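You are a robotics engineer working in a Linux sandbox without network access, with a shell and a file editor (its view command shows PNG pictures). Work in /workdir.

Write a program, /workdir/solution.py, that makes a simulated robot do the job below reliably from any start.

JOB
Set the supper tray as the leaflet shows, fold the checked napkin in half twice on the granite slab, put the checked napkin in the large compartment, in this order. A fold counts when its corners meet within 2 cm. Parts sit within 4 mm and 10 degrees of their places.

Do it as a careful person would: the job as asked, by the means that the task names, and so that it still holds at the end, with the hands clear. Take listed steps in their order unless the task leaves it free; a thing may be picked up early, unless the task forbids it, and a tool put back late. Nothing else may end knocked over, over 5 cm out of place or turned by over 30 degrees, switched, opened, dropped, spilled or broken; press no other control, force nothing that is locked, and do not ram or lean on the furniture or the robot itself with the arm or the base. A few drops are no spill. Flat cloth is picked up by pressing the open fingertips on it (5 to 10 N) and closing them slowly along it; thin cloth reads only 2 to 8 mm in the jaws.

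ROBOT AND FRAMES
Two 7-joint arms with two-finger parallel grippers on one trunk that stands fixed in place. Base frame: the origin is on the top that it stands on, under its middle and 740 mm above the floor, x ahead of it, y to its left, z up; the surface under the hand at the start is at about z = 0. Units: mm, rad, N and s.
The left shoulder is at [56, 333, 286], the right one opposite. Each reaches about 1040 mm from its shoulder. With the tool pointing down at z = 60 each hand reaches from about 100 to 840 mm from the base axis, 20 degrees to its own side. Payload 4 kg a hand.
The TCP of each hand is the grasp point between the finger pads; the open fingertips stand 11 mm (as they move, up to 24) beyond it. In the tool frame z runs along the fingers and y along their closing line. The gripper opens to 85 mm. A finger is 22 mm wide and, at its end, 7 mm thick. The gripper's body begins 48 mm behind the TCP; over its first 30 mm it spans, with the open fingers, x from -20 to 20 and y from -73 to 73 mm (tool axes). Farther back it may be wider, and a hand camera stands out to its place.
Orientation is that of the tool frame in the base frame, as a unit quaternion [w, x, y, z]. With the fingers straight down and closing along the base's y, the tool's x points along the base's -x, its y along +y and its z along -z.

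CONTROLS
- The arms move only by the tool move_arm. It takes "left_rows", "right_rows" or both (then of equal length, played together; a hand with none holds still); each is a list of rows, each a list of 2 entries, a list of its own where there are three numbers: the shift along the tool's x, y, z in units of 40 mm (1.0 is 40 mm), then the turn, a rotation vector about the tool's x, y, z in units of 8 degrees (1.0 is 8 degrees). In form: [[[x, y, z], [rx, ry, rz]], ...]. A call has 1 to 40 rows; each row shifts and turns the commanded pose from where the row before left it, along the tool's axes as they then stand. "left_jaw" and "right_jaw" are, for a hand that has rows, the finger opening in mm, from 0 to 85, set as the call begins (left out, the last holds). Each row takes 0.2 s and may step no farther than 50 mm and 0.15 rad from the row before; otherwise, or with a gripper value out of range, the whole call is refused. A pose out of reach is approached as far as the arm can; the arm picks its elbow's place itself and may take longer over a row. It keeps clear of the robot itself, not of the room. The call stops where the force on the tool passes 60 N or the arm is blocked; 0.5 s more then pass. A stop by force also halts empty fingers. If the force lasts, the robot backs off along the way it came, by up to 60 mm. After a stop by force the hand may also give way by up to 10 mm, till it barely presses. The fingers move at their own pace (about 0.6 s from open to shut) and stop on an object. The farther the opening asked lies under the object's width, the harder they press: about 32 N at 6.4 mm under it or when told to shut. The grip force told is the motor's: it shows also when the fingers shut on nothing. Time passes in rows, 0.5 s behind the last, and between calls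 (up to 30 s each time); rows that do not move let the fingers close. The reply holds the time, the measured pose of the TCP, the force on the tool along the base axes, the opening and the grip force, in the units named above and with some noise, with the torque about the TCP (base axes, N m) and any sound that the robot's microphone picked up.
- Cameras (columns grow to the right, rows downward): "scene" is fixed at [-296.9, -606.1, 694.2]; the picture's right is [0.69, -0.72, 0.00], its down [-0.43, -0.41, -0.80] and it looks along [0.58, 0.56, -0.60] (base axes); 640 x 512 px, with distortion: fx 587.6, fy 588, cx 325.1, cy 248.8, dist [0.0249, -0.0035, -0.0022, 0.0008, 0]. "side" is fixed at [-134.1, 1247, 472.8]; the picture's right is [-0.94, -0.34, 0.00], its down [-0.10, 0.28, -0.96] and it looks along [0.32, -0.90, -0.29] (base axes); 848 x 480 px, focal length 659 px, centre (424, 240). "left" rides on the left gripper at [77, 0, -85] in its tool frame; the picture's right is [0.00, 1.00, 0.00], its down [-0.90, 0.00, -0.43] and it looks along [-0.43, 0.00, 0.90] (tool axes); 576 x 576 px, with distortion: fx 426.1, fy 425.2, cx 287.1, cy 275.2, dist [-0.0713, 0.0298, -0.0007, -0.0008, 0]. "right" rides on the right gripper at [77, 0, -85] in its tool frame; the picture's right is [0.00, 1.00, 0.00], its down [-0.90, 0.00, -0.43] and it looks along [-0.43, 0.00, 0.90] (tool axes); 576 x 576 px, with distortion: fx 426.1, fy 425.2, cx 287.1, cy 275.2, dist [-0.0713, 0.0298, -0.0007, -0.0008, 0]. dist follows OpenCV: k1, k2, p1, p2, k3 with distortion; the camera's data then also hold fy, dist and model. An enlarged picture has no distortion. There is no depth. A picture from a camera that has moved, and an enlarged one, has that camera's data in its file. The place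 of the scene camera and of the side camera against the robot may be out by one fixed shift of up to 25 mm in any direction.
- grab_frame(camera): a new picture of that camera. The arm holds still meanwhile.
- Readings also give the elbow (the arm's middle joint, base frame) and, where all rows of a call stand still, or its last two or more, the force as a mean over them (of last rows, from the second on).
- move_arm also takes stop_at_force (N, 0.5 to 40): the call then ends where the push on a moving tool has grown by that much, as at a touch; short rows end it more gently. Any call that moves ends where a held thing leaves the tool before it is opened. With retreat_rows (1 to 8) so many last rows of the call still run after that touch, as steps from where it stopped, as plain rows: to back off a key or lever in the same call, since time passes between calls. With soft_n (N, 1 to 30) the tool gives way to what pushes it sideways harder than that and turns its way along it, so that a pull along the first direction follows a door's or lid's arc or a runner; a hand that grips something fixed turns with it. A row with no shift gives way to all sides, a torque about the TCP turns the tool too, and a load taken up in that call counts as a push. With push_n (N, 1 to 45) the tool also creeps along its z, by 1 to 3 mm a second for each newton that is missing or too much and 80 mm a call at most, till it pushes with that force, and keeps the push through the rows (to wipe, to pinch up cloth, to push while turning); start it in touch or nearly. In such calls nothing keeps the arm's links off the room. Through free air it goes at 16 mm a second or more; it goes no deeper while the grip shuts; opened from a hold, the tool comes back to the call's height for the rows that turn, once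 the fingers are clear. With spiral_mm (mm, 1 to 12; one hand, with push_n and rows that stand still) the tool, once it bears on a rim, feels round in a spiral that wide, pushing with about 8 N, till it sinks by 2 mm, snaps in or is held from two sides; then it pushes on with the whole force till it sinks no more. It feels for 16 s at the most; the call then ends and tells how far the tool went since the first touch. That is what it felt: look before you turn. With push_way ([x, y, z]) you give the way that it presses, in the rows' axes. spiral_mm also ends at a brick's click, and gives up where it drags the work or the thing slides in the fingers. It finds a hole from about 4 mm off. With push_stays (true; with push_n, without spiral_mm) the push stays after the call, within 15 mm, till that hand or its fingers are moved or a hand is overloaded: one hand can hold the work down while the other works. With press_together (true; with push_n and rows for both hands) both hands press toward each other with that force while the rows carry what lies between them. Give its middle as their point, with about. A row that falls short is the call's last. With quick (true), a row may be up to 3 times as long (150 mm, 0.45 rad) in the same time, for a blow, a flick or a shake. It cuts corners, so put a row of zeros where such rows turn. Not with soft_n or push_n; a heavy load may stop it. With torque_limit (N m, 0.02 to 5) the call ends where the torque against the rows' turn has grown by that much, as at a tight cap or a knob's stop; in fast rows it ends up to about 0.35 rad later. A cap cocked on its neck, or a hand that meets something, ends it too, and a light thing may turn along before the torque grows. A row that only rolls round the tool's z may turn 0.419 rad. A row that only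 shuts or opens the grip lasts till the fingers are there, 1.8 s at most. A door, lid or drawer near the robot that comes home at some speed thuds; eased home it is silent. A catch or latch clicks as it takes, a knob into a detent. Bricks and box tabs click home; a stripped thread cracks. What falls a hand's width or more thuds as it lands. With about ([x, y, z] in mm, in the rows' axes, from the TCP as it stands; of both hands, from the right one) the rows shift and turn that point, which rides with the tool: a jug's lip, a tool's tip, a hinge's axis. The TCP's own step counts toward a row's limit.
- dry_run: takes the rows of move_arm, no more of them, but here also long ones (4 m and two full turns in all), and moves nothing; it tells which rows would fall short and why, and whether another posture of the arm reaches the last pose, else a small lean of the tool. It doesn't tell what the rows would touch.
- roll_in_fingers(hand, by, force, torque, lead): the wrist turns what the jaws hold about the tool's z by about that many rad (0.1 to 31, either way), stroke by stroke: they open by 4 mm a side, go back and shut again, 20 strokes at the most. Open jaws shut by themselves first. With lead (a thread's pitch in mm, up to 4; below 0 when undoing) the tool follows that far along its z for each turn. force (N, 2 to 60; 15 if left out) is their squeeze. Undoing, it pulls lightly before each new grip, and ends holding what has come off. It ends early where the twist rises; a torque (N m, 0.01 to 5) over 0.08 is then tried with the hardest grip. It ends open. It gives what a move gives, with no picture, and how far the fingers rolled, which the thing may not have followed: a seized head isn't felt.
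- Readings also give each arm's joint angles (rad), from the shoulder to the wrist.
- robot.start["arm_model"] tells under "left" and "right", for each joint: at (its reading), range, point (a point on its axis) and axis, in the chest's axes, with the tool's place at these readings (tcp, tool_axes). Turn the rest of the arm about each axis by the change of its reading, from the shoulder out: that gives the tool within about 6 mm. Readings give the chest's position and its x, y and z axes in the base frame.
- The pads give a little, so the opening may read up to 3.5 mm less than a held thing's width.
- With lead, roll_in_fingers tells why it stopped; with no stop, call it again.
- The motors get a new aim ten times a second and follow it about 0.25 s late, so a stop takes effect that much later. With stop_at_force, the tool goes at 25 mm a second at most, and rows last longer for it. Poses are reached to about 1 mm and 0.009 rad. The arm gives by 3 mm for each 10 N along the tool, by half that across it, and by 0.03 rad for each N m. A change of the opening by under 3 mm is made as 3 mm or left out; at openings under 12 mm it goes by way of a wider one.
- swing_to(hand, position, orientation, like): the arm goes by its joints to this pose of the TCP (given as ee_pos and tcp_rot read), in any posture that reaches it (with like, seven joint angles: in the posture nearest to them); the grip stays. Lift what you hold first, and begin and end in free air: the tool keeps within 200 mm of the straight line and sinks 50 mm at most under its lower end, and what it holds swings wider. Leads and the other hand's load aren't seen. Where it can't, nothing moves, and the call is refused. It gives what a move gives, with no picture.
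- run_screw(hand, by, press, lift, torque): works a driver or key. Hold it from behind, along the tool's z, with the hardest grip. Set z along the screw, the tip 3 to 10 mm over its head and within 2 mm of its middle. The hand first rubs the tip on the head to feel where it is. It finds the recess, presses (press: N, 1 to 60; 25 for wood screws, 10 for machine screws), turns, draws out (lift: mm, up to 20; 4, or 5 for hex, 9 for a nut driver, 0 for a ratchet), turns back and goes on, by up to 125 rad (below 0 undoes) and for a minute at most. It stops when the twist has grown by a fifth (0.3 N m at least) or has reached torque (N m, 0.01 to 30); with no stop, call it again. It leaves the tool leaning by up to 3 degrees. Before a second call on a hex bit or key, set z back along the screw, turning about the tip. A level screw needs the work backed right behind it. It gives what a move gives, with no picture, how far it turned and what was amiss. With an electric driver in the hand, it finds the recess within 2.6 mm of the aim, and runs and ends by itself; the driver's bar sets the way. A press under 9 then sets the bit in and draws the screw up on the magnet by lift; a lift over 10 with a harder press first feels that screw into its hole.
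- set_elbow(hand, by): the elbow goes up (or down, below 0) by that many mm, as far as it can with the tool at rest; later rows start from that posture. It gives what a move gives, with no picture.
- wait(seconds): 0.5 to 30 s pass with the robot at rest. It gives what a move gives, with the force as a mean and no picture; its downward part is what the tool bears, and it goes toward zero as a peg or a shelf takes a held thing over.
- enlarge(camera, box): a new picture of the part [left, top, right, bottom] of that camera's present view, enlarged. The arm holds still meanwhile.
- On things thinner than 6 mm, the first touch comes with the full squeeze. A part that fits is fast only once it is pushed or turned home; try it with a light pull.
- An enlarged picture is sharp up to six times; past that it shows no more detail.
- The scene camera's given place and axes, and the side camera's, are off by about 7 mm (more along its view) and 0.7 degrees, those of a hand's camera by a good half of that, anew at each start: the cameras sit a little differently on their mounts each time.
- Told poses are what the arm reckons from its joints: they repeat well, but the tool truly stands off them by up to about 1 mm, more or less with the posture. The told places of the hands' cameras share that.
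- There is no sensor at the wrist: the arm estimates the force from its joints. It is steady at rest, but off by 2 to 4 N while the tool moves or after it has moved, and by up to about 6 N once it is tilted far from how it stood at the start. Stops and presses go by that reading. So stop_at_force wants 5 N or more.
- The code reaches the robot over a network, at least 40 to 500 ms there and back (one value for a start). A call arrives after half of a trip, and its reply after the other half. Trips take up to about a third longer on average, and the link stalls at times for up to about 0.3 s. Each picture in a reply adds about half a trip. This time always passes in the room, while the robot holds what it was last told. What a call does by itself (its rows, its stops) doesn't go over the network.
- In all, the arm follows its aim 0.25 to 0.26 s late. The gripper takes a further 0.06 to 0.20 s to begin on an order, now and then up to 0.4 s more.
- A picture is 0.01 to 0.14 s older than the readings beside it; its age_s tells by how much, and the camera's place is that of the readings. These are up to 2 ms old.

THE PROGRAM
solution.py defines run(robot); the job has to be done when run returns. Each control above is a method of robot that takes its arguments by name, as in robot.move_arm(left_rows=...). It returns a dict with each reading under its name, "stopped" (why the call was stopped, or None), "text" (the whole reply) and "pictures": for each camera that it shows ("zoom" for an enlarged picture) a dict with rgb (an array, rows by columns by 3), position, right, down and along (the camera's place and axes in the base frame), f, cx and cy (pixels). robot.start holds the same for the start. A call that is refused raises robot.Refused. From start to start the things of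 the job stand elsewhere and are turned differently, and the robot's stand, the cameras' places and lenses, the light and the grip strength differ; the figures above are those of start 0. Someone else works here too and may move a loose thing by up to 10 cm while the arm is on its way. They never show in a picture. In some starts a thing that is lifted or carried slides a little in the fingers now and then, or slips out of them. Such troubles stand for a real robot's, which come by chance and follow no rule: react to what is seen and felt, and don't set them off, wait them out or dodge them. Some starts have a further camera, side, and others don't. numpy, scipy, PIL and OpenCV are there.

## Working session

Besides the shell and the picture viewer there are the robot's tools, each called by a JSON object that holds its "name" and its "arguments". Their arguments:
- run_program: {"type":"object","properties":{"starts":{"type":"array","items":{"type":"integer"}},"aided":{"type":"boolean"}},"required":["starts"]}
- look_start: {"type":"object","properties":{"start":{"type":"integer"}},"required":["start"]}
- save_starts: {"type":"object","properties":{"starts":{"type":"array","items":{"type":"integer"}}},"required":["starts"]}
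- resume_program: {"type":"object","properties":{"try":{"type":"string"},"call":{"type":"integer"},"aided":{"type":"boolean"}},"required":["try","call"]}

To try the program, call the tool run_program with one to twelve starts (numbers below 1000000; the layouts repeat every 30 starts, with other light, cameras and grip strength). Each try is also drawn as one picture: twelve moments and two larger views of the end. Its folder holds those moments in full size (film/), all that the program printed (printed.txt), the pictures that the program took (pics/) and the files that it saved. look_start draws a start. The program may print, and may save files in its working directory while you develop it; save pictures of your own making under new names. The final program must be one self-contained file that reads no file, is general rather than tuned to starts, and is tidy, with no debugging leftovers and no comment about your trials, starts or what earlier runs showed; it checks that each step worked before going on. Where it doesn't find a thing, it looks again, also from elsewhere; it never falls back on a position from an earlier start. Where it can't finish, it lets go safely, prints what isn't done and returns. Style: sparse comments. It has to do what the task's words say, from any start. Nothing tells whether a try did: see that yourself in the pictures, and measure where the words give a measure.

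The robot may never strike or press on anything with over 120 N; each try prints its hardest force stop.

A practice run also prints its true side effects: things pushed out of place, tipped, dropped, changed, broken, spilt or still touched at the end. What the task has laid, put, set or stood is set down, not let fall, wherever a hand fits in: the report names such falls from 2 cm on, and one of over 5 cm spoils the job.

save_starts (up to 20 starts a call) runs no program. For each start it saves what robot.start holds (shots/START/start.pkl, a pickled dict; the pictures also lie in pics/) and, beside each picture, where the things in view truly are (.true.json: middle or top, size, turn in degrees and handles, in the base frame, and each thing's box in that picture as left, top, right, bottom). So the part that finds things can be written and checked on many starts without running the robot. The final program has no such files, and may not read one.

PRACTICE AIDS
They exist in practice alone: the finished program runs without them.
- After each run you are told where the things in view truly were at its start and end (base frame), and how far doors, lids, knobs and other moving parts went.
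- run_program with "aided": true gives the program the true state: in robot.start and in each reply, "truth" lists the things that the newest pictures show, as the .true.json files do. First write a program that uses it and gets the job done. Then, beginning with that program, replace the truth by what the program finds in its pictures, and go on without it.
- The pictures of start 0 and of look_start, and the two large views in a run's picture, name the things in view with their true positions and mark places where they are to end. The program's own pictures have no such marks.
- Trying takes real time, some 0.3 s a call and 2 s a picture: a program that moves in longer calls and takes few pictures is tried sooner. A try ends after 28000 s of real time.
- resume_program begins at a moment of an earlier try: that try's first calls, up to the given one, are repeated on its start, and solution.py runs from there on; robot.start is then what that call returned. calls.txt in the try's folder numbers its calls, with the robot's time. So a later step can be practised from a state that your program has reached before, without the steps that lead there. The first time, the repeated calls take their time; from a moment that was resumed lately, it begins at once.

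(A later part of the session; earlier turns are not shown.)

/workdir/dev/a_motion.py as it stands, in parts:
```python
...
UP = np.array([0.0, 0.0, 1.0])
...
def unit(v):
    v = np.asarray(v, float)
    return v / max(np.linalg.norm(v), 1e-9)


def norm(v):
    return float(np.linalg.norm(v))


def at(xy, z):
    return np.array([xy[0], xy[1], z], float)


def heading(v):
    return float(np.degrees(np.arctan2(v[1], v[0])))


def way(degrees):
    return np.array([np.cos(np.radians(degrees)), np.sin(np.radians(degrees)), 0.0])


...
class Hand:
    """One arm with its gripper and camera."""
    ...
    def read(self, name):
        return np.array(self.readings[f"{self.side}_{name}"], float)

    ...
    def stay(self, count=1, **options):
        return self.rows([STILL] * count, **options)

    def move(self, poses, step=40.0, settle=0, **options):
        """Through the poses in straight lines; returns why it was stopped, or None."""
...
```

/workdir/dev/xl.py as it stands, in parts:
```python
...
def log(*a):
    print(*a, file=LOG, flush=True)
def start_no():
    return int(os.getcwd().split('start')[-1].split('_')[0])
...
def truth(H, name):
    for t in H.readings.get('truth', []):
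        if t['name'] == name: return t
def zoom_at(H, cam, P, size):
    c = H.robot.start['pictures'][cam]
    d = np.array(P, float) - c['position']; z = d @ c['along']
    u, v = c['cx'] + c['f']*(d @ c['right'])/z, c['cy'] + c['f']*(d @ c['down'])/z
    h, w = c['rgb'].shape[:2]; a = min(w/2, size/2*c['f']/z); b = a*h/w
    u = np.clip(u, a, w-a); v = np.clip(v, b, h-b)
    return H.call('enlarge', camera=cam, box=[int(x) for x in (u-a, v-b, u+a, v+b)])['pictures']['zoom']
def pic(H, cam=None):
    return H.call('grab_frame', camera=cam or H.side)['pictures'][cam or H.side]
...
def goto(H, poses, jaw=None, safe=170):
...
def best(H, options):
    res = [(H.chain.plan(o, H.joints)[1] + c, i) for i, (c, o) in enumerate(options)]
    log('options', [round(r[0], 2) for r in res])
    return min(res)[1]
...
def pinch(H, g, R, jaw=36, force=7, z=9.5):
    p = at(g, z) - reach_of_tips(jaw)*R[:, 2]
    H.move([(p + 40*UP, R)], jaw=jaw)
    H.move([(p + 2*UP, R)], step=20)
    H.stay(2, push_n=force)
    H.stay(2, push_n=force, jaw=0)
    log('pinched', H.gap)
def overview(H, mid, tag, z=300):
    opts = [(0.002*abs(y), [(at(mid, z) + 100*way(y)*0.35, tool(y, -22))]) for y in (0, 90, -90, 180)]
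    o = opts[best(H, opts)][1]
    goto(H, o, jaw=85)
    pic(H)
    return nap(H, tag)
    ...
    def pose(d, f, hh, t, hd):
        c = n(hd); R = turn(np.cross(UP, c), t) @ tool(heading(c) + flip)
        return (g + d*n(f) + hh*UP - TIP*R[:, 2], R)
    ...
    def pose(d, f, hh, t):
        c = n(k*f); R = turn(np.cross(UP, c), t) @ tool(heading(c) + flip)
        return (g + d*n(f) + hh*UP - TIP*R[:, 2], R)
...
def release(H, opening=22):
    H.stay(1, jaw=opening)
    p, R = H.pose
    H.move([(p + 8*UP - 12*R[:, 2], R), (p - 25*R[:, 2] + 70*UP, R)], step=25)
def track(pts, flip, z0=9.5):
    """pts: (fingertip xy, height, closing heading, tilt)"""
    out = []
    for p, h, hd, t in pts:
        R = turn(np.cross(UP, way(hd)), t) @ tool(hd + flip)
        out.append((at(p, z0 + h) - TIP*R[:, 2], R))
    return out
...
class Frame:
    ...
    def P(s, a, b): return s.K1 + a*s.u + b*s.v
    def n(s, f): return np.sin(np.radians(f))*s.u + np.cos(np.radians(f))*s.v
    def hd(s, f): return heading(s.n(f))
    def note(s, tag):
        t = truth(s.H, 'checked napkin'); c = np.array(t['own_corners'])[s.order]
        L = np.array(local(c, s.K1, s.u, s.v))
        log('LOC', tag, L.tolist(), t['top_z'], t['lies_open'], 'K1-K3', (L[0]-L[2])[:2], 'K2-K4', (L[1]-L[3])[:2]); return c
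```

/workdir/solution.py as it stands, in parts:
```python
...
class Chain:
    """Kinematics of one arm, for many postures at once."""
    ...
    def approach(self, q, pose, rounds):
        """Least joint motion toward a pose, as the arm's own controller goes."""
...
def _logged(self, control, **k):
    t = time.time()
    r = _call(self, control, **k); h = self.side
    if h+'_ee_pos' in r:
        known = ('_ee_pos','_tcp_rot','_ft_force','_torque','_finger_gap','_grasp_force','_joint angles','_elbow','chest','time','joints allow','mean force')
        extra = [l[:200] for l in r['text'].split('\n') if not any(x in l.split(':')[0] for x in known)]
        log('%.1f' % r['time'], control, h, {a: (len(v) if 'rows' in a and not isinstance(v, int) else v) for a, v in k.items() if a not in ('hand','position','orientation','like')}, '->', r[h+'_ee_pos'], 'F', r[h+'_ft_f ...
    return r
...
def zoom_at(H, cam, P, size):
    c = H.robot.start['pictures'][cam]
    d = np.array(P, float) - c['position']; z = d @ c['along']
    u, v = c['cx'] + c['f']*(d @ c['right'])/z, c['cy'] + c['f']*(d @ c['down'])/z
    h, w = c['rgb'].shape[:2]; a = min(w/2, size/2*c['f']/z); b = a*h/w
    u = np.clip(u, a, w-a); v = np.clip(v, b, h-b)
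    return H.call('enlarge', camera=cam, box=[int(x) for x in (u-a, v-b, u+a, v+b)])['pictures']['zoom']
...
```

View /workdir/runs/003_start0/pics/002_left.png

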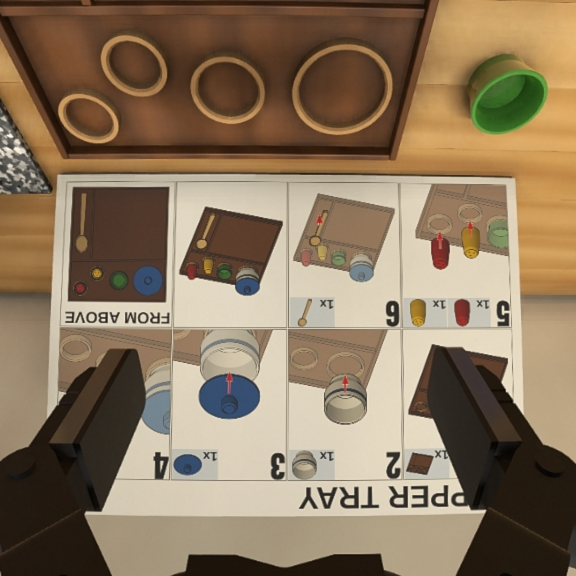

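View /workdir/runs/003_start0/pics/008_left.png

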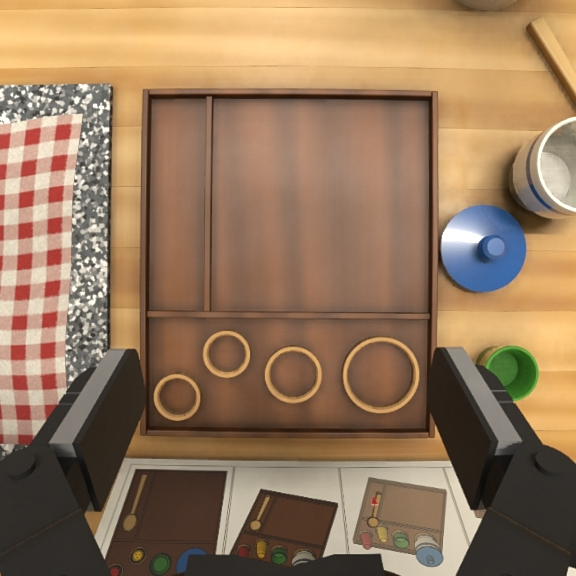

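```bash
cd /workdir; for r in 010 011 012; do for d in runs/${r}_start*; do echo -n "${d##*/} "; grep -m2 "push_n" $d/log.txt | sed -E 's/.*-> //; s/ q .*//' | tr '\n' '|'; echo; done; done
```

```text
010_start366 [277.8, -948.5, 32.9] F [-1.4, 0.9, 5.3] gap 36.8 1.2|[278.6, -949.1, 35.0] F [-0.5, 1.4, 7.7] gap 2.1 30.0|
010_start396 [277.9, -948.8, 31.8] F [0.9, 2.1, 5.4] gap 36.6 1.2|[278.2, -949.2, 33.2] F [-0.1, 2.8, 7.9] gap 1.5 39.4|
010_start426 [302.1, -951.1, 32.1] F [0.6, 0.6, 6.2] gap 36.7 1.6|[303.1, -951.8, 33.3] F [0.3, 1.6, 7.0] gap 1.6 30.7|
010_start456 [302.5, -950.4, 31.7] F [0.0, -0.8, 5.3] gap 36.8 0.5|[303.0, -951.1, 33.4] F [1.2, -0.6, 7.2] gap 2.0 26.5|
010_start486 [302.7, -950.9, 32.0] F [-0.2, 1.4, 5.2] gap 36.5 0.9|[303.2, -951.2, 33.1] F [0.2, 0.8, 7.2] gap 1.5 27.6|
010_start516 [301.7, -950.9, 32.0] F [-3.9, 0.3, 4.7] gap 36.7 1.2|[303.0, -950.7, 33.1] F [-2.9, -0.6, 6.6] gap 2.0 24.9|
010_start546 [327.3, -952.0, 31.9] F [-1.6, 0.1, 4.7] gap 36.4 0.7|[328.5, -952.2, 33.3] F [0.1, 0.7, 7.6] gap 2.0 41.8|
010_start576 [327.6, -951.8, 31.7] F [-1.0, 1.5, 6.0] gap 36.7 1.1|[328.4, -952.1, 33.3] F [-1.2, 1.6, 7.0] gap 2.0 31.0|
010_start606 [328.0, -951.6, 32.0] F [2.2, -1.4, 3.7] gap 36.5 0.5|[328.7, -950.9, 33.5] F [1.7, 0.6, 6.7] gap 2.1 28.2|
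010_start636 [342.7, -951.9, 31.9] F [0.1, -0.2, 6.0] gap 36.4 0.7|[343.5, -952.1, 33.0] F [0.8, 1.1, 6.9] gap 2.1 27.5|
010_start666 [302.6, -951.0, 31.7] F [-0.7, 0.4, 5.4] gap 36.8 1.4|[303.2, -951.8, 33.0] F [0.4, 1.4, 6.7] gap 1.6 42.6|
010_start696 [302.1, -950.5, 31.8] F [0.5, 1.7, 4.2] gap 36.4 1.2|[302.1, -951.1, 33.2] F [-1.1, 2.2, 6.9] gap 1.7 43.0|
011_start1021 [248.1, -947.3, 31.6] F [-2.9, -0.1, 5.7] gap 36.8 1.3|[249.7, -947.5, 32.9] F [-3.0, 1.5, 7.9] gap 1.6 32.1|
011_start1051 [247.5, -946.6, 31.8] F [-0.9, 1.7, 3.3] gap 36.5 0.2|[248.1, -947.4, 33.2] F [-0.2, 1.2, 5.7] gap 2.1 41.9|
011_start1081 [257.9, -948.3, 31.9] F [0.0, 1.4, 5.0] gap 36.8 0.7|[258.3, -948.6, 33.1] F [-0.7, 2.2, 6.6] gap 1.7 22.7|
011_start1111 [248.1, -948.0, 32.1] F [-2.2, 1.8, 4.4] gap 36.7 1.5|[249.2, -948.4, 33.3] F [0.6, 0.1, 6.9] gap 1.6 31.9|
011_start1141 [257.2, -948.1, 31.9] F [-1.3, 0.7, 7.3] gap 36.8 1.2|[257.7, -948.7, 32.9] F [-1.1, 1.8, 7.4] gap 0.0 27.8|
011_start1171 [247.4, -946.9, 32.0] F [-1.3, 0.7, 5.0] gap 36.8 0.9|[248.5, -947.7, 33.5] F [1.2, -0.9, 5.8] gap 2.0 37.5|
011_start901 [237.4, -946.9, 31.7] F [0.8, 1.8, 5.8] gap 37.2 1.4|[238.6, -946.8, 33.0] F [1.6, 1.9, 6.3] gap 2.0 22.4|
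011_start931 [247.5, -947.2, 31.8] F [0.4, -0.5, 2.9] gap 36.3 0.8|[248.0, -947.7, 32.8] F [0.3, 0.0, 7.0] gap 2.0 43.9|
011_start961 [257.6, -947.3, 31.7] F [-0.6, 0.2, 5.8] gap 36.9 0.2|[258.0, -948.1, 33.3] F [-0.7, -0.4, 6.4] gap 2.1 40.5|
011_start991 [267.2, -948.9, 32.0] F [-0.5, -2.2, 3.1] gap 36.8 0.3|[267.8, -948.7, 33.1] F [1.5, -2.3, 6.7] gap 1.6 27.8|
012_start1441 [277.5, -948.7, 32.1] F [-0.5, 0.5, 5.9] gap 36.7 1.0|[278.4, -949.3, 33.5] F [-0.4, 0.6, 7.2] gap 1.3 28.8|
012_start1471 [292.4, -949.3, 32.0] F [1.1, -0.9, 5.0] gap 36.8 1.5|[293.4, -949.8, 33.5] F [1.5, 0.8, 6.7] gap 2.0 23.0|
012_start1501 [307.7, -950.0, 32.6] F [-0.6, 0.0, 4.2] gap 36.5 0.6|[308.1, -950.5, 34.0] F [-0.5, 1.1, 6.3] gap 1.9 25.5|
012_start1531 [262.4, -948.6, 31.3] F [0.0, 1.5, 4.7] gap 37.2 1.0|[262.4, -948.8, 33.3] F [-0.7, 1.0, 6.8] gap 1.6 19.8|
012_start1561 [277.3, -948.2, 32.0] F [-0.5, 2.1, 5.2] gap 36.8 0.9|[278.0, -949.3, 33.6] F [-0.8, 1.5, 6.6] gap 2.0 41.3|
012_start1591 [292.7, -949.7, 32.0] F [-2.3, -0.5, 6.0] gap 36.4 1.3|[293.5, -950.8, 33.2] F [-1.4, 1.0, 6.4] gap 0.0 31.7|
012_start1621 [237.7, -947.3, 32.3] F [-0.2, 1.2, 6.7] gap 37.2 1.2|[239.2, -947.1, 33.6] F [2.2, 0.0, 5.4] gap 2.0 19.9|
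012_start1651 [237.7, -947.0, 31.9] F [0.0, 1.1, 6.6] gap 36.5 0.4|[238.2, -948.1, 33.1] F [0.9, 3.4, 7.6] gap 1.9 22.8|
012_start1681 [236.8, -946.8, 32.8] F [0.2, 2.1, 5.9] gap 36.9 1.7|[238.4, -947.3, 34.1] F [1.1, 3.7, 6.6] gap 2.1 30.7|
012_start1711 [252.7, -948.3, 31.7] F [0.5, 0.4, 5.6] gap 36.8 0.6|[253.7, -948.0, 33.2] F [1.2, 0.6, 6.9] gap 1.6 23.3|
012_start1741 [237.8, -947.9, 32.0] F [0.1, 1.9, 5.2] gap 37.2 0.8|[238.6, -947.9, 33.4] F [2.6, 1.9, 6.7] gap 2.1 23.7|
012_start1771 [253.2, -947.0, 31.9] F [1.0, 0.9, 5.3] gap 36.8 0.5|[254.0, -947.8, 33.3] F [0.6, 0.7, 6.4] gap 1.9 38.5|
```

```bash
cd /workdir; for i in 2 3 4 5; do echo "--- x$i"; grep -vE "^\s*$" dev/x$i.py | head -24 | cut -c1-220; done
```

```text
--- x2
def run(robot):
    b = B(robot); h = 'right'; s = start_no(); t0 = time.time(); print('T0', t0)
    C = nap(b); NL, NR, FR, FL = C
    ey = unit(FL-FR); ex = unit(FR-NR); mid = C.mean(0)
    view = lambda: (b.zoom_at('scene', mid + [0, 0, 40], 560), nap(b))
    V = {3: (10, 14, 0, 100, 45), 4: (12, 10, 90, 100, 60), 5: (13, 13, -45, 140, 0), 12: (161, 12, 90, 50, 70), 33: (80, 12, 90, 120, 60), 35: (13, 13, 45, 50, 45)}[s]
    ix, iy, yaw, H, tilt = V
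    g = FR - ix*ex + iy*ey; e = FL - ix*ex - iy*ey
    R = down(yaw)
    if yaw == 90: R = down(-90)
    pinch(b, h, g, R, jaw=36)
    b.pic(h)
    tips, Rs = arc(g, e, H, R, tilt, zend=25 if yaw != 0 else 35)
    W = tipway(tips, Rs)
    for i in range(0, 20, 5):
        b.path(h, W[i:i+5]); view()
    b.pic(h)
    b.still(h, 2, jaw=25)
    p, R = b.pose(h)
    b.path(h, [(p - 25*R[:, 2], R), (p - 25*R[:, 2] + [0, 0, 80], R)], step=20)
    b.go(h, [mid[0]+20, mid[1], 300], down(0, -25), jaw=85)
    b.pic(h); view()
    print('T1', time.time())
--- x3
def run(robot):
    H = Hand(robot, dict(robot.start), 'right'); s = start_no()
    C = nap(H); NL, NR, FR, FL = C; mid = C.mean(0)
    ey = unit(FL-FR); ex = unit(FR-NR)
    # close_dir, height, tilt, second close offset, second height, second tilt
    cd, H1, t1, H2, t2 = {3: (90, 100, 40, 100, 40), 4: (45, 120, 0, 120, 0), 5: (135, 70, 40, 70, 40), 33: (45, 70, 30, 140, 30), 35: (0, 100, 40, 60, 40), 12: (135, 120, 40, 120, 40)}[s]
    g = FR - 12*ex + 12*ey; e = FL - 12*ex - 12*ey
    carry(H, g, e, cd, H1, t1, mid=mid)
    C = overview(H, mid, 'one'); NL, NR, FR, FL = C
    a, b = unit(FR - NR), unit(NL - NR)
    inn = unit(at(a + b, 0))
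    g = NR + 17*inn; e = NL + 12*ex - 12*ey
    carry(H, g, e, heading(inn) + (cd - 135), H2, t2, mid=mid, shots=('mid',))
    C = overview(H, mid, 'two')
    zoom_at(H, 'scene', mid + 40*UP, 560)
--- x4
def run(robot):
    H = Hand(robot, dict(robot.start), 'right'); s = start_no()
    C = nap(H); NL, NR, FR, FL = C; mid = C.mean(0)
    ey = unit(FL-FR); ex = unit(FR-NR)
    if s in (3, 4, 5, 33, 35, 34):
        h, t, jaw = {3: (45, 45, 36), 4: (70, 45, 36), 5: (70, 45, 70), 33: (100, 45, 36), 35: (30, 50, 36), 34: (55, 45, 70)}[s]
        g = (FR+NR)/2 + (jaw/2-4)*ey; e = (FL+NL)/2 - 10*ey
        run_profile(H, g, e, 88, [(h*0.3, h*0.6, t*0.6), (h*0.9, h, t), (130, h, t), (930, h, t), (1000, 18, t)], jaw=jaw, mid=mid, shots=(2, 3))
    elif s == 27:
        g = mid; e = mid + 300*ey
        run_profile(H, g, e, 88, [(0, 80, 0), (0, 175, 0), (30, 150, 10), (90, 80, 30), (160, 15, 40)], jaw=50, mid=mid, shots=(1, 2))
    elif s == 29:
        g = (FR+FL)/2 - 12*ex; e = g + 300*unit(ey + 0.5*ex)
        run_profile(H, g, e, 88, [(0, 160, 0), (-180, 370, 0), (-140, 300, 0), (100, 25, 0)], jaw=40, mid=mid, shots=(1, 2))
    C = overview(H, mid, 'one')
--- x5
def run(robot):
    H = Hand(robot, dict(robot.start), 'right'); s = start_no()
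    C = nap(H); NL, NR, FR, FL = C; mid = C.mean(0)
    ey = unit(FL-FR); ex = unit(FR-NR)
    cd, jaw, inset, h, t0, t = {3: (88, 20, 7, 45, 0, 55), 4: (88, 14, 4, 50, 0, 55), 5: (88, 28, 4, 45, 0, 55), 33: (-2, 24, 8, 45, 0, 70), 34: (-2, 24, 6, 60, -35, 75), 35: (-2, 16, 4, 35, 0, 70)}[s]
    g = (FR+NR)/2 + inset*ey; e = (FL+NL)/2 - 10*ey
    pts = [(0, 0, t0), (h*0.25, h*0.55, t0 + (t-t0)*0.6), (h*0.9, h, t), (130, h, t), (930, h, t), (1000, 18, min(t, 50))]
    opts = [(0, profile(g, e, tool(yaw), pts)) for yaw in ((cd+90, cd-90) if cd > 45 else (cd-90,))]
    if cd < 45: opts = [(0, profile(g, e, tool(cd+90), pts))]
    W = opts[best(H, opts)][1]
    goto(H, W, jaw=jaw, safe=130)
    pinch(H, g, W[0][1], jaw, 7, 9.5 + 11*abs(np.sin(np.radians(t0))))
    pic(H)
    H.move(W[1:3], step=15); pic(H); nap(H, 'mid')
    H.move(W[3:4], step=20); nap(H, 'mid')
    H.move(W[4:], step=30)
    H.stay(1, jaw=22)
    p, R = H.pose
    H.move([(p - 25*R[:, 2], R), (p - 25*R[:, 2] + 70*UP, R)], step=25)
    C = overview(H, mid, 'one')
```

```bash
cd /workdir; cat > dev/x10.py <<'EOF'
from itertools import combinations
def own(H): return np.array(truth(H, 'checked napkin')['own_corners'])
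def spread(H, tag):
    t = truth(H, 'checked napkin'); c = np.array(t['own_corners'])
    log('LOC', tag, 'spread %.0f' % max(norm(a-b) for a, b in combinations(c, 2)), (c - c.mean(0)).round().astype(int).tolist(), 'top', t['top_z'], 'open', t['lies_open'], 'centre', t['centre'])
def fold(H, F, L, a, jaw, inset, phi1, h, k, last, du, dv, force=7, z=9.5, target=None, tag=''):
    tilt = 45; m = inset + jaw/2
    g = F.P(a, inset)
    D = 2*((L/2 - m - 2)*np.cos(np.radians(phi1)) - a*np.sin(np.radians(phi1))) + (m - inset - 18)*0
    def path(end):
        D0 = norm(end - g); f0 = np.degrees(np.arctan2((end-g) @ F.u, (end-g) @ F.v))
        pts = [(g, 0, F.hd(0), 0), (g + 13*F.n(0), 27, F.hd(k*phi1*0.3), 27), (g + 40*F.n(phi1/2), 45, F.hd(k*phi1*0.7), tilt), (g + D*F.n(phi1), 30 + (h-20), F.hd(k*phi1), tilt)]
        for s in np.linspace(0, 1, 7)[1:]:
            f = phi1 + (f0-phi1)*s
            pts.append((g + (D + (D0-D)*s)*F.n(f), h if s < 0.9 else 12, F.hd(k*phi1*(1-s) + last*s), min(tilt, 30 + 45*(1-s))))
        return pts
    end = F.P(a - 15, L - jaw/2 - 4 - m)
    fl = (90, -90)[best(H, [(0, track(path(end), f, z)) for f in (90, -90)])]
    W = track(path(end), fl, z)
    goto(H, W, jaw=jaw, safe=130)
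    pinch(H, g, W[0][1], jaw, force, z)
    if H.gap < 1.4: H.stay(1, jaw=jaw); log('LOC missed'); return False
    H.move(W[1:4], step=25); pic(H); F.note('mid')
    K3 = target()
    end = at(K3, 0) + (a + du)*F.u + (dv - m)*F.v
    W = track(path(end), fl, z)
    H.move(W[4:], step=25); pic(H); F.note('held')
    release(H)
    return True
def transport(H, g, w, goal, w2, jaw, inset, z):
    m = inset + jaw/2; ell = 165 - m; g = at(g, 0) + inset*w; hd = heading(w); hd2 = heading(w2)
    e = at(goal, 0) - (82 - m)*w2
    up = [(g, 0, hd, 0), (g + 10*w, 40, hd, 0), (g + 40*w, 100, hd, 0), (g + 70*w, 175, hd, 0)]
    down = [(e + (ell - 5)*w2, 175, hd2, 0), (e + (ell - 12)*w2, ell + 5, hd2, 0), (e + ell*0.55*w2, ell*0.72, hd2, -5), (e + ell*0.2*w2, ell*0.4, hd2, -10), (e, 14, hd2, -15), (e, 6, hd2, -15)]
    fl = (90, -90)[best(H, [(0, track(up + down, f, z)) for f in (90, -90)])]
    W = track(up + down, fl, z)
    goto(H, W, jaw=jaw, safe=130)
    pinch(H, g, W[0][1], jaw, 8, z)
    H.move(W[1:4], step=25); spread(H, 'lifted')
    zoom_at(H, 'scene', H.pose[0] - 80*UP, 400)
    H.move(W[4:5], step=30); H.stay(3)
    H.move(W[5:], step=20)
    release(H, 30)
P1 = [(36, 24), (44, 26), (30, 20), (50, 29), (36, 18), (44, 13)]
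def run(robot):
    H = Hand(robot, dict(robot.start), 'right'); s = start_no(); i = (s//30) % 12
    NL, NR, FR, FL = C = np.array([[209, -634, 9], [202, -958, 9], [525, -972, 9], [532, -648, 9.]]); mid = C.mean(0)
    jaw, inset = P1[i % 6]; a = (75, 82)[i // 6]
    a2, phi2 = [(35, 0), (55, 10), (81, 0)][i % 3]; jaw2, in2 = [(44, 28), (56, 34)][(i // 3) % 2]
    log('variant', jaw, inset, a, '|', a2, phi2, jaw2, in2)
    F = Frame(H, NR, FR, np.cross(UP, unit(FR-NR)), [1, 2, 0, 3])
    if not fold(H, F, 323, a, jaw, inset, 24, 20, 2, -15, 0, 0, target=lambda: own(H)[0]): return
    overview(H, mid, 'one'); K1, K2, K3, K4 = F.note('one')
    v = unit(at(K4-K3, 0)); u = np.cross(v, UP)
    base = at(K3, 0) + max(0, (K1-K3) @ v)*v + max(0, (K1-K3) @ u)*u
    F2 = Frame(H, base, base + u, v, [1, 0, 2, 3])
    if not fold(H, F2, 323, a2, jaw2, in2, phi2, 25, 1, 0, ((base - K3) @ u)*0.5, -((base - K3) @ v)*0.5, z=10.5, target=lambda: (own(H)[2] + own(H)[3])/2): return
    overview(H, mid + [80, 80, 0], 'two'); F2.note('two'); spread(H, 'two')
    c = at(own(H).mean(0), 0); comp = np.array([301, -404, 6.])
    T = i % 4
    if T == 0: g, w = c - 165*v + 82*u, v
    if T == 1: g, w = c - 82*v + 165*u, -u
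    if T == 2: g, w = c - 82*v, u
    if T == 3: g, w = c - 55*v, u
    w2 = way(np.round(heading(w)/90)*90 - 1)
    log('variant T', T)
    transport(H, g, w, comp, w2, 50, 30, 12)
    overview(H, comp + [60, 0, 0], 'end'); spread(H, 'end')
EOF
cat dev/a_motion.py dev/xl.py dev/x10.py > solution.py; cat tmp/t.py
```

```text
import pickle,sys; sys.path.insert(0,'/workdir')
from solution import *
st=pickle.load(open('/workdir/shots/6/start.pkl','rb')); ch=Chain(st,'right')
NL, NR, FR, FL = np.array([[209, -635, 9], [202, -959, 9], [525, -972, 9], [532, -649, 9.]])
F = Frame(None, NR, FR, np.cross(UP, unit(FR-NR)), [1, 2, 0, 3])
for v in VAR: print(v,[round(ch.plan(track(plan1(F,v),f),np.zeros(7))[1],2) for f in (90,-90)])
```

```bash
cd /workdir; cat > tmp/mock.py <<'EOF'
import pickle,sys,os,importlib.util,numpy as np
from scipy.spatial.transform import Rotation
spec=importlib.util.spec_from_file_location('solution','/workdir/solution.py')
os.makedirs('/workdir/tmp/mk_start%s'%sys.argv[1],exist_ok=True); os.chdir('/workdir/tmp/mk_start%s'%sys.argv[1]); open('log.txt','w').close()
S=importlib.util.module_from_spec(spec); spec.loader.exec_module(S)
class Robot:
    class Refused(Exception): pass
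    def __init__(s,n):
        s.start=pickle.load(open('/workdir/shots/%d/start.pkl'%(n%30),'rb')); s.r=dict(s.start); s.ch={h:S.Chain(s.start,h) for h in('left','right')}; s.n=0
        import json
        s.t0=[t for c in ('right','left','scene') for t in json.load(open('/workdir/shots/%d/pics/000_%s.true.json'%(n%30,c)))['things']]
        s.start['truth']=s.truth()
    def truth(s):
        out=[dict(t) for t in s.t0]
        for t in out:
            if t['name']=='checked napkin':
                c=np.array(t['own_corners'])
                if s.n>=1: c=np.array([c[0],c[0],c[3],c[3]])+[0,-20,0]
                if s.n>=2: c=np.array([c[3]]*4)+[-20,0,0]
                t['own_corners']=c.tolist()
        return out
    def out(s,text=''):
        s.r.update(text=text,stopped=None,truth=s.truth()); return dict(s.r)
    def put(s,h,p,R,q):
        x,y,z,w=Rotation.from_matrix(R).as_quat(); s.r[h+'_ee_pos']=p.round(1).tolist(); s.r[h+'_tcp_rot']=[w,x,y,z]; s.r[h+'_joint angles']=q.tolist()
    def move_arm(s,**k):
        for h in('left','right'):
            if h+'_rows' not in k: continue
            if h+'_jaw' in k:
                if s.r[h+'_finger_gap']<5 and k[h+'_jaw']>5 and s.r[h+'_ee_pos'][2]<80: s.n+=1
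                s.r[h+'_finger_gap']=max(k[h+'_jaw'],2.0)
            w,x,y,z=s.r[h+'_tcp_rot']; R=Rotation.from_quat([x,y,z,w]).as_matrix(); p=np.array(s.r[h+'_ee_pos']); q=np.array([s.r[h+'_joint angles']])
            assert 1<=len(k[h+'_rows'])<=40
            for d,r in k[h+'_rows']:
                assert np.linalg.norm(d)*40<=50 and np.linalg.norm(r)*8<=8.6
                p=p+R@np.array(d)*40; R=R@Rotation.from_rotvec(np.radians(8*np.array(r))).as_matrix(); q,_,_=s.ch[h].approach(q,(p,R),3)
            s.put(h,p,R,q[0])
        return s.out()
    def swing_to(s,hand,position,orientation,like):
        w,x,y,z=orientation; s.put(hand,np.array(position),Rotation.from_quat([x,y,z,w]).as_matrix(),np.array(like)); return s.out()
    def grab_frame(s,camera): return {'pictures':{camera:s.start['pictures'].get(camera)},'truth':s.truth(),'text':''}
    def enlarge(s,camera,box): return {'pictures':{'zoom':s.start['pictures'].get(camera)},'truth':s.truth(),'text':''}
S.run(Robot(int(sys.argv[1])))
EOF
for i in 0 1 2 3 5; do python tmp/mock.py $((1801+30*i)) 2>&1 | tail -3; grep -E "^variant|^options|^plan" tmp/mk_start$((1801+30*i))/log.txt | tr '\n' ';'; echo; done
```

```text
variant 36 24 75 | 35 0 44 28;options [0.32, 1.07];plan strain 0.3261776950700994;options [inf, 0.18, inf, 0.36];plan strain 0.0;options [1.87, 1.88];plan strain 1.874168015434437;options [inf, 0.18, inf, 0.36];plan strain 0.0;variant T 0;options [1.93, 1.83];plan strain 1.8240795560531737;options [0.33, 0.18, 0.18, 0.36];plan strain 0.0;
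variant 44 26 75 | 55 10 44 28;options [0.33, 1.05];plan strain 0.32164324510982206;options [inf, 0.18, inf, 0.36];plan strain 0.0;options [1.37, 1.38];plan strain 1.3749335515893837;options [inf, 0.18, inf, 0.36];plan strain 0.0;variant T 1;options [0.0, 0.33];plan strain 0.0;options [0.33, 0.18, 0.18, 0.36];plan strain 0.0;
variant 30 20 75 | 81 0 44 28;options [0.43, 1.06];plan strain 0.4329398717771886;options [inf, 0.18, inf, 0.36];plan strain 0.0;options [1.34, 1.35];plan strain 1.3427949981810696;options [inf, 0.18, inf, 0.36];plan strain 0.0;variant T 2;options [1.15, 0.78];plan strain 0.7937281237090738;options [0.33, 0.18, 0.18, 0.36];plan strain 0.0;
variant 50 29 75 | 35 0 56 34;options [0.19, 1.1];plan strain 0.19842544925391442;options [inf, 0.18, inf, 0.36];plan strain 0.0;options [1.12, 1.13];plan strain 1.1271306625828446;options [inf, 0.18, inf, 0.36];plan strain 0.0;variant T 3;options [1.15, 0.78];plan strain 0.7909309297095081;options [0.33, 0.18, 0.18, 0.36];plan strain 0.0;
variant 44 13 75 | 81 0 56 34;options [0.35, 1.08];plan strain 0.3549726426910054;options [inf, 0.18, inf, 0.36];plan strain 0.0;options [4.73, 4.98];plan strain 4.731737249802116;options [inf, 0.18, inf, 0.36];plan strain 0.0;variant T 1;options [0.0, 0.33];plan strain 0.0;options [0.33, 0.18, 0.18, 0.36];plan strain 0.0;
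```

```bash
cd /workdir; python - <<'EOF'
s=open('dev/x10.py').read()
s=s.replace("v = unit(at(K4-K3, 0)); u = np.cross(v, UP)","K1, K2, K3, K4 = K2, K1, K4, K3\n    v = unit(at(K4-K3, 0)); u = -np.cross(v, UP)")
s=s.replace("[1, 0, 2, 3])","[2, 3, 1, 0])").replace("(own(H)[2] + own(H)[3])/2","(own(H)[1] + own(H)[0])/2")
s=s.replace("mid + [80, 80, 0]","mid + [-40, 80, 0]")
s=s.replace("hd2, -5)","hd2, 0)").replace("hd2, -10)","hd2, 0)").replace("hd2, -15)","hd2, 0)").replace("comp = np.array([301, -404, 6.])","comp = np.array([311, -404, 6.])")
open('dev/x10.py','w').write(s)
s=open('tmp/mock.py').read()
s=s.replace("np.array([c[3]]*4)+[-20,0,0]","np.array([c[0]]*4)+[20,0,0]"); open('tmp/mock.py','w').write(s)
EOF
cat dev/a_motion.py dev/xl.py dev/x10.py > solution.py
for i in 0 1 2 3 5; do python tmp/mock.py $((1801+30*i)) 2>&1 | tail -3; grep -E "^variant|^options" tmp/mk_start$((1801+30*i))/log.txt | tr '\n' ';'; echo; done; python -c "print([1801+30*i for i in range(12)])"
```

```text
variant 36 24 75 | 35 0 44 28;options [0.32, 1.07];options [inf, 0.18, inf, 0.36];options [0.29, 0.0];options [0.0, 0.18, 0.89, 0.36];variant T 0;options [0.54, 0.56];options [0.4, 0.18, 0.18, 0.36];
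variant 44 26 75 | 55 10 44 28;options [0.33, 1.05];options [inf, 0.18, inf, 0.36];options [0.63, 0.0];options [0.0, 0.18, 0.89, 0.36];variant T 1;options [0.13, 0.54];options [0.4, 0.18, 0.18, 0.36];
variant 30 20 75 | 81 0 44 28;options [0.43, 1.06];options [inf, 0.18, inf, 0.36];options [0.42, 0.02];options [0.0, 0.18, 0.89, 0.36];variant T 2;options [0.74, 0.51];options [0.4, 0.18, 0.18, 0.36];
variant 50 29 75 | 35 0 56 34;options [0.19, 1.1];options [inf, 0.18, inf, 0.36];options [0.25, 0.0];options [0.0, 0.18, 0.89, 0.36];variant T 3;options [0.73, 0.51];options [0.4, 0.18, 0.18, 0.36];
variant 44 13 75 | 81 0 56 34;options [0.35, 1.08];options [inf, 0.18, inf, 0.36];options [0.39, 0.0];options [0.0, 0.18, 0.89, 0.36];variant T 1;options [0.13, 0.54];options [0.4, 0.18, 0.18, 0.36];
[1801, 1831, 1861, 1891, 1921, 1951, 1981, 2011, 2041, 2071, 2101, 2131]
```

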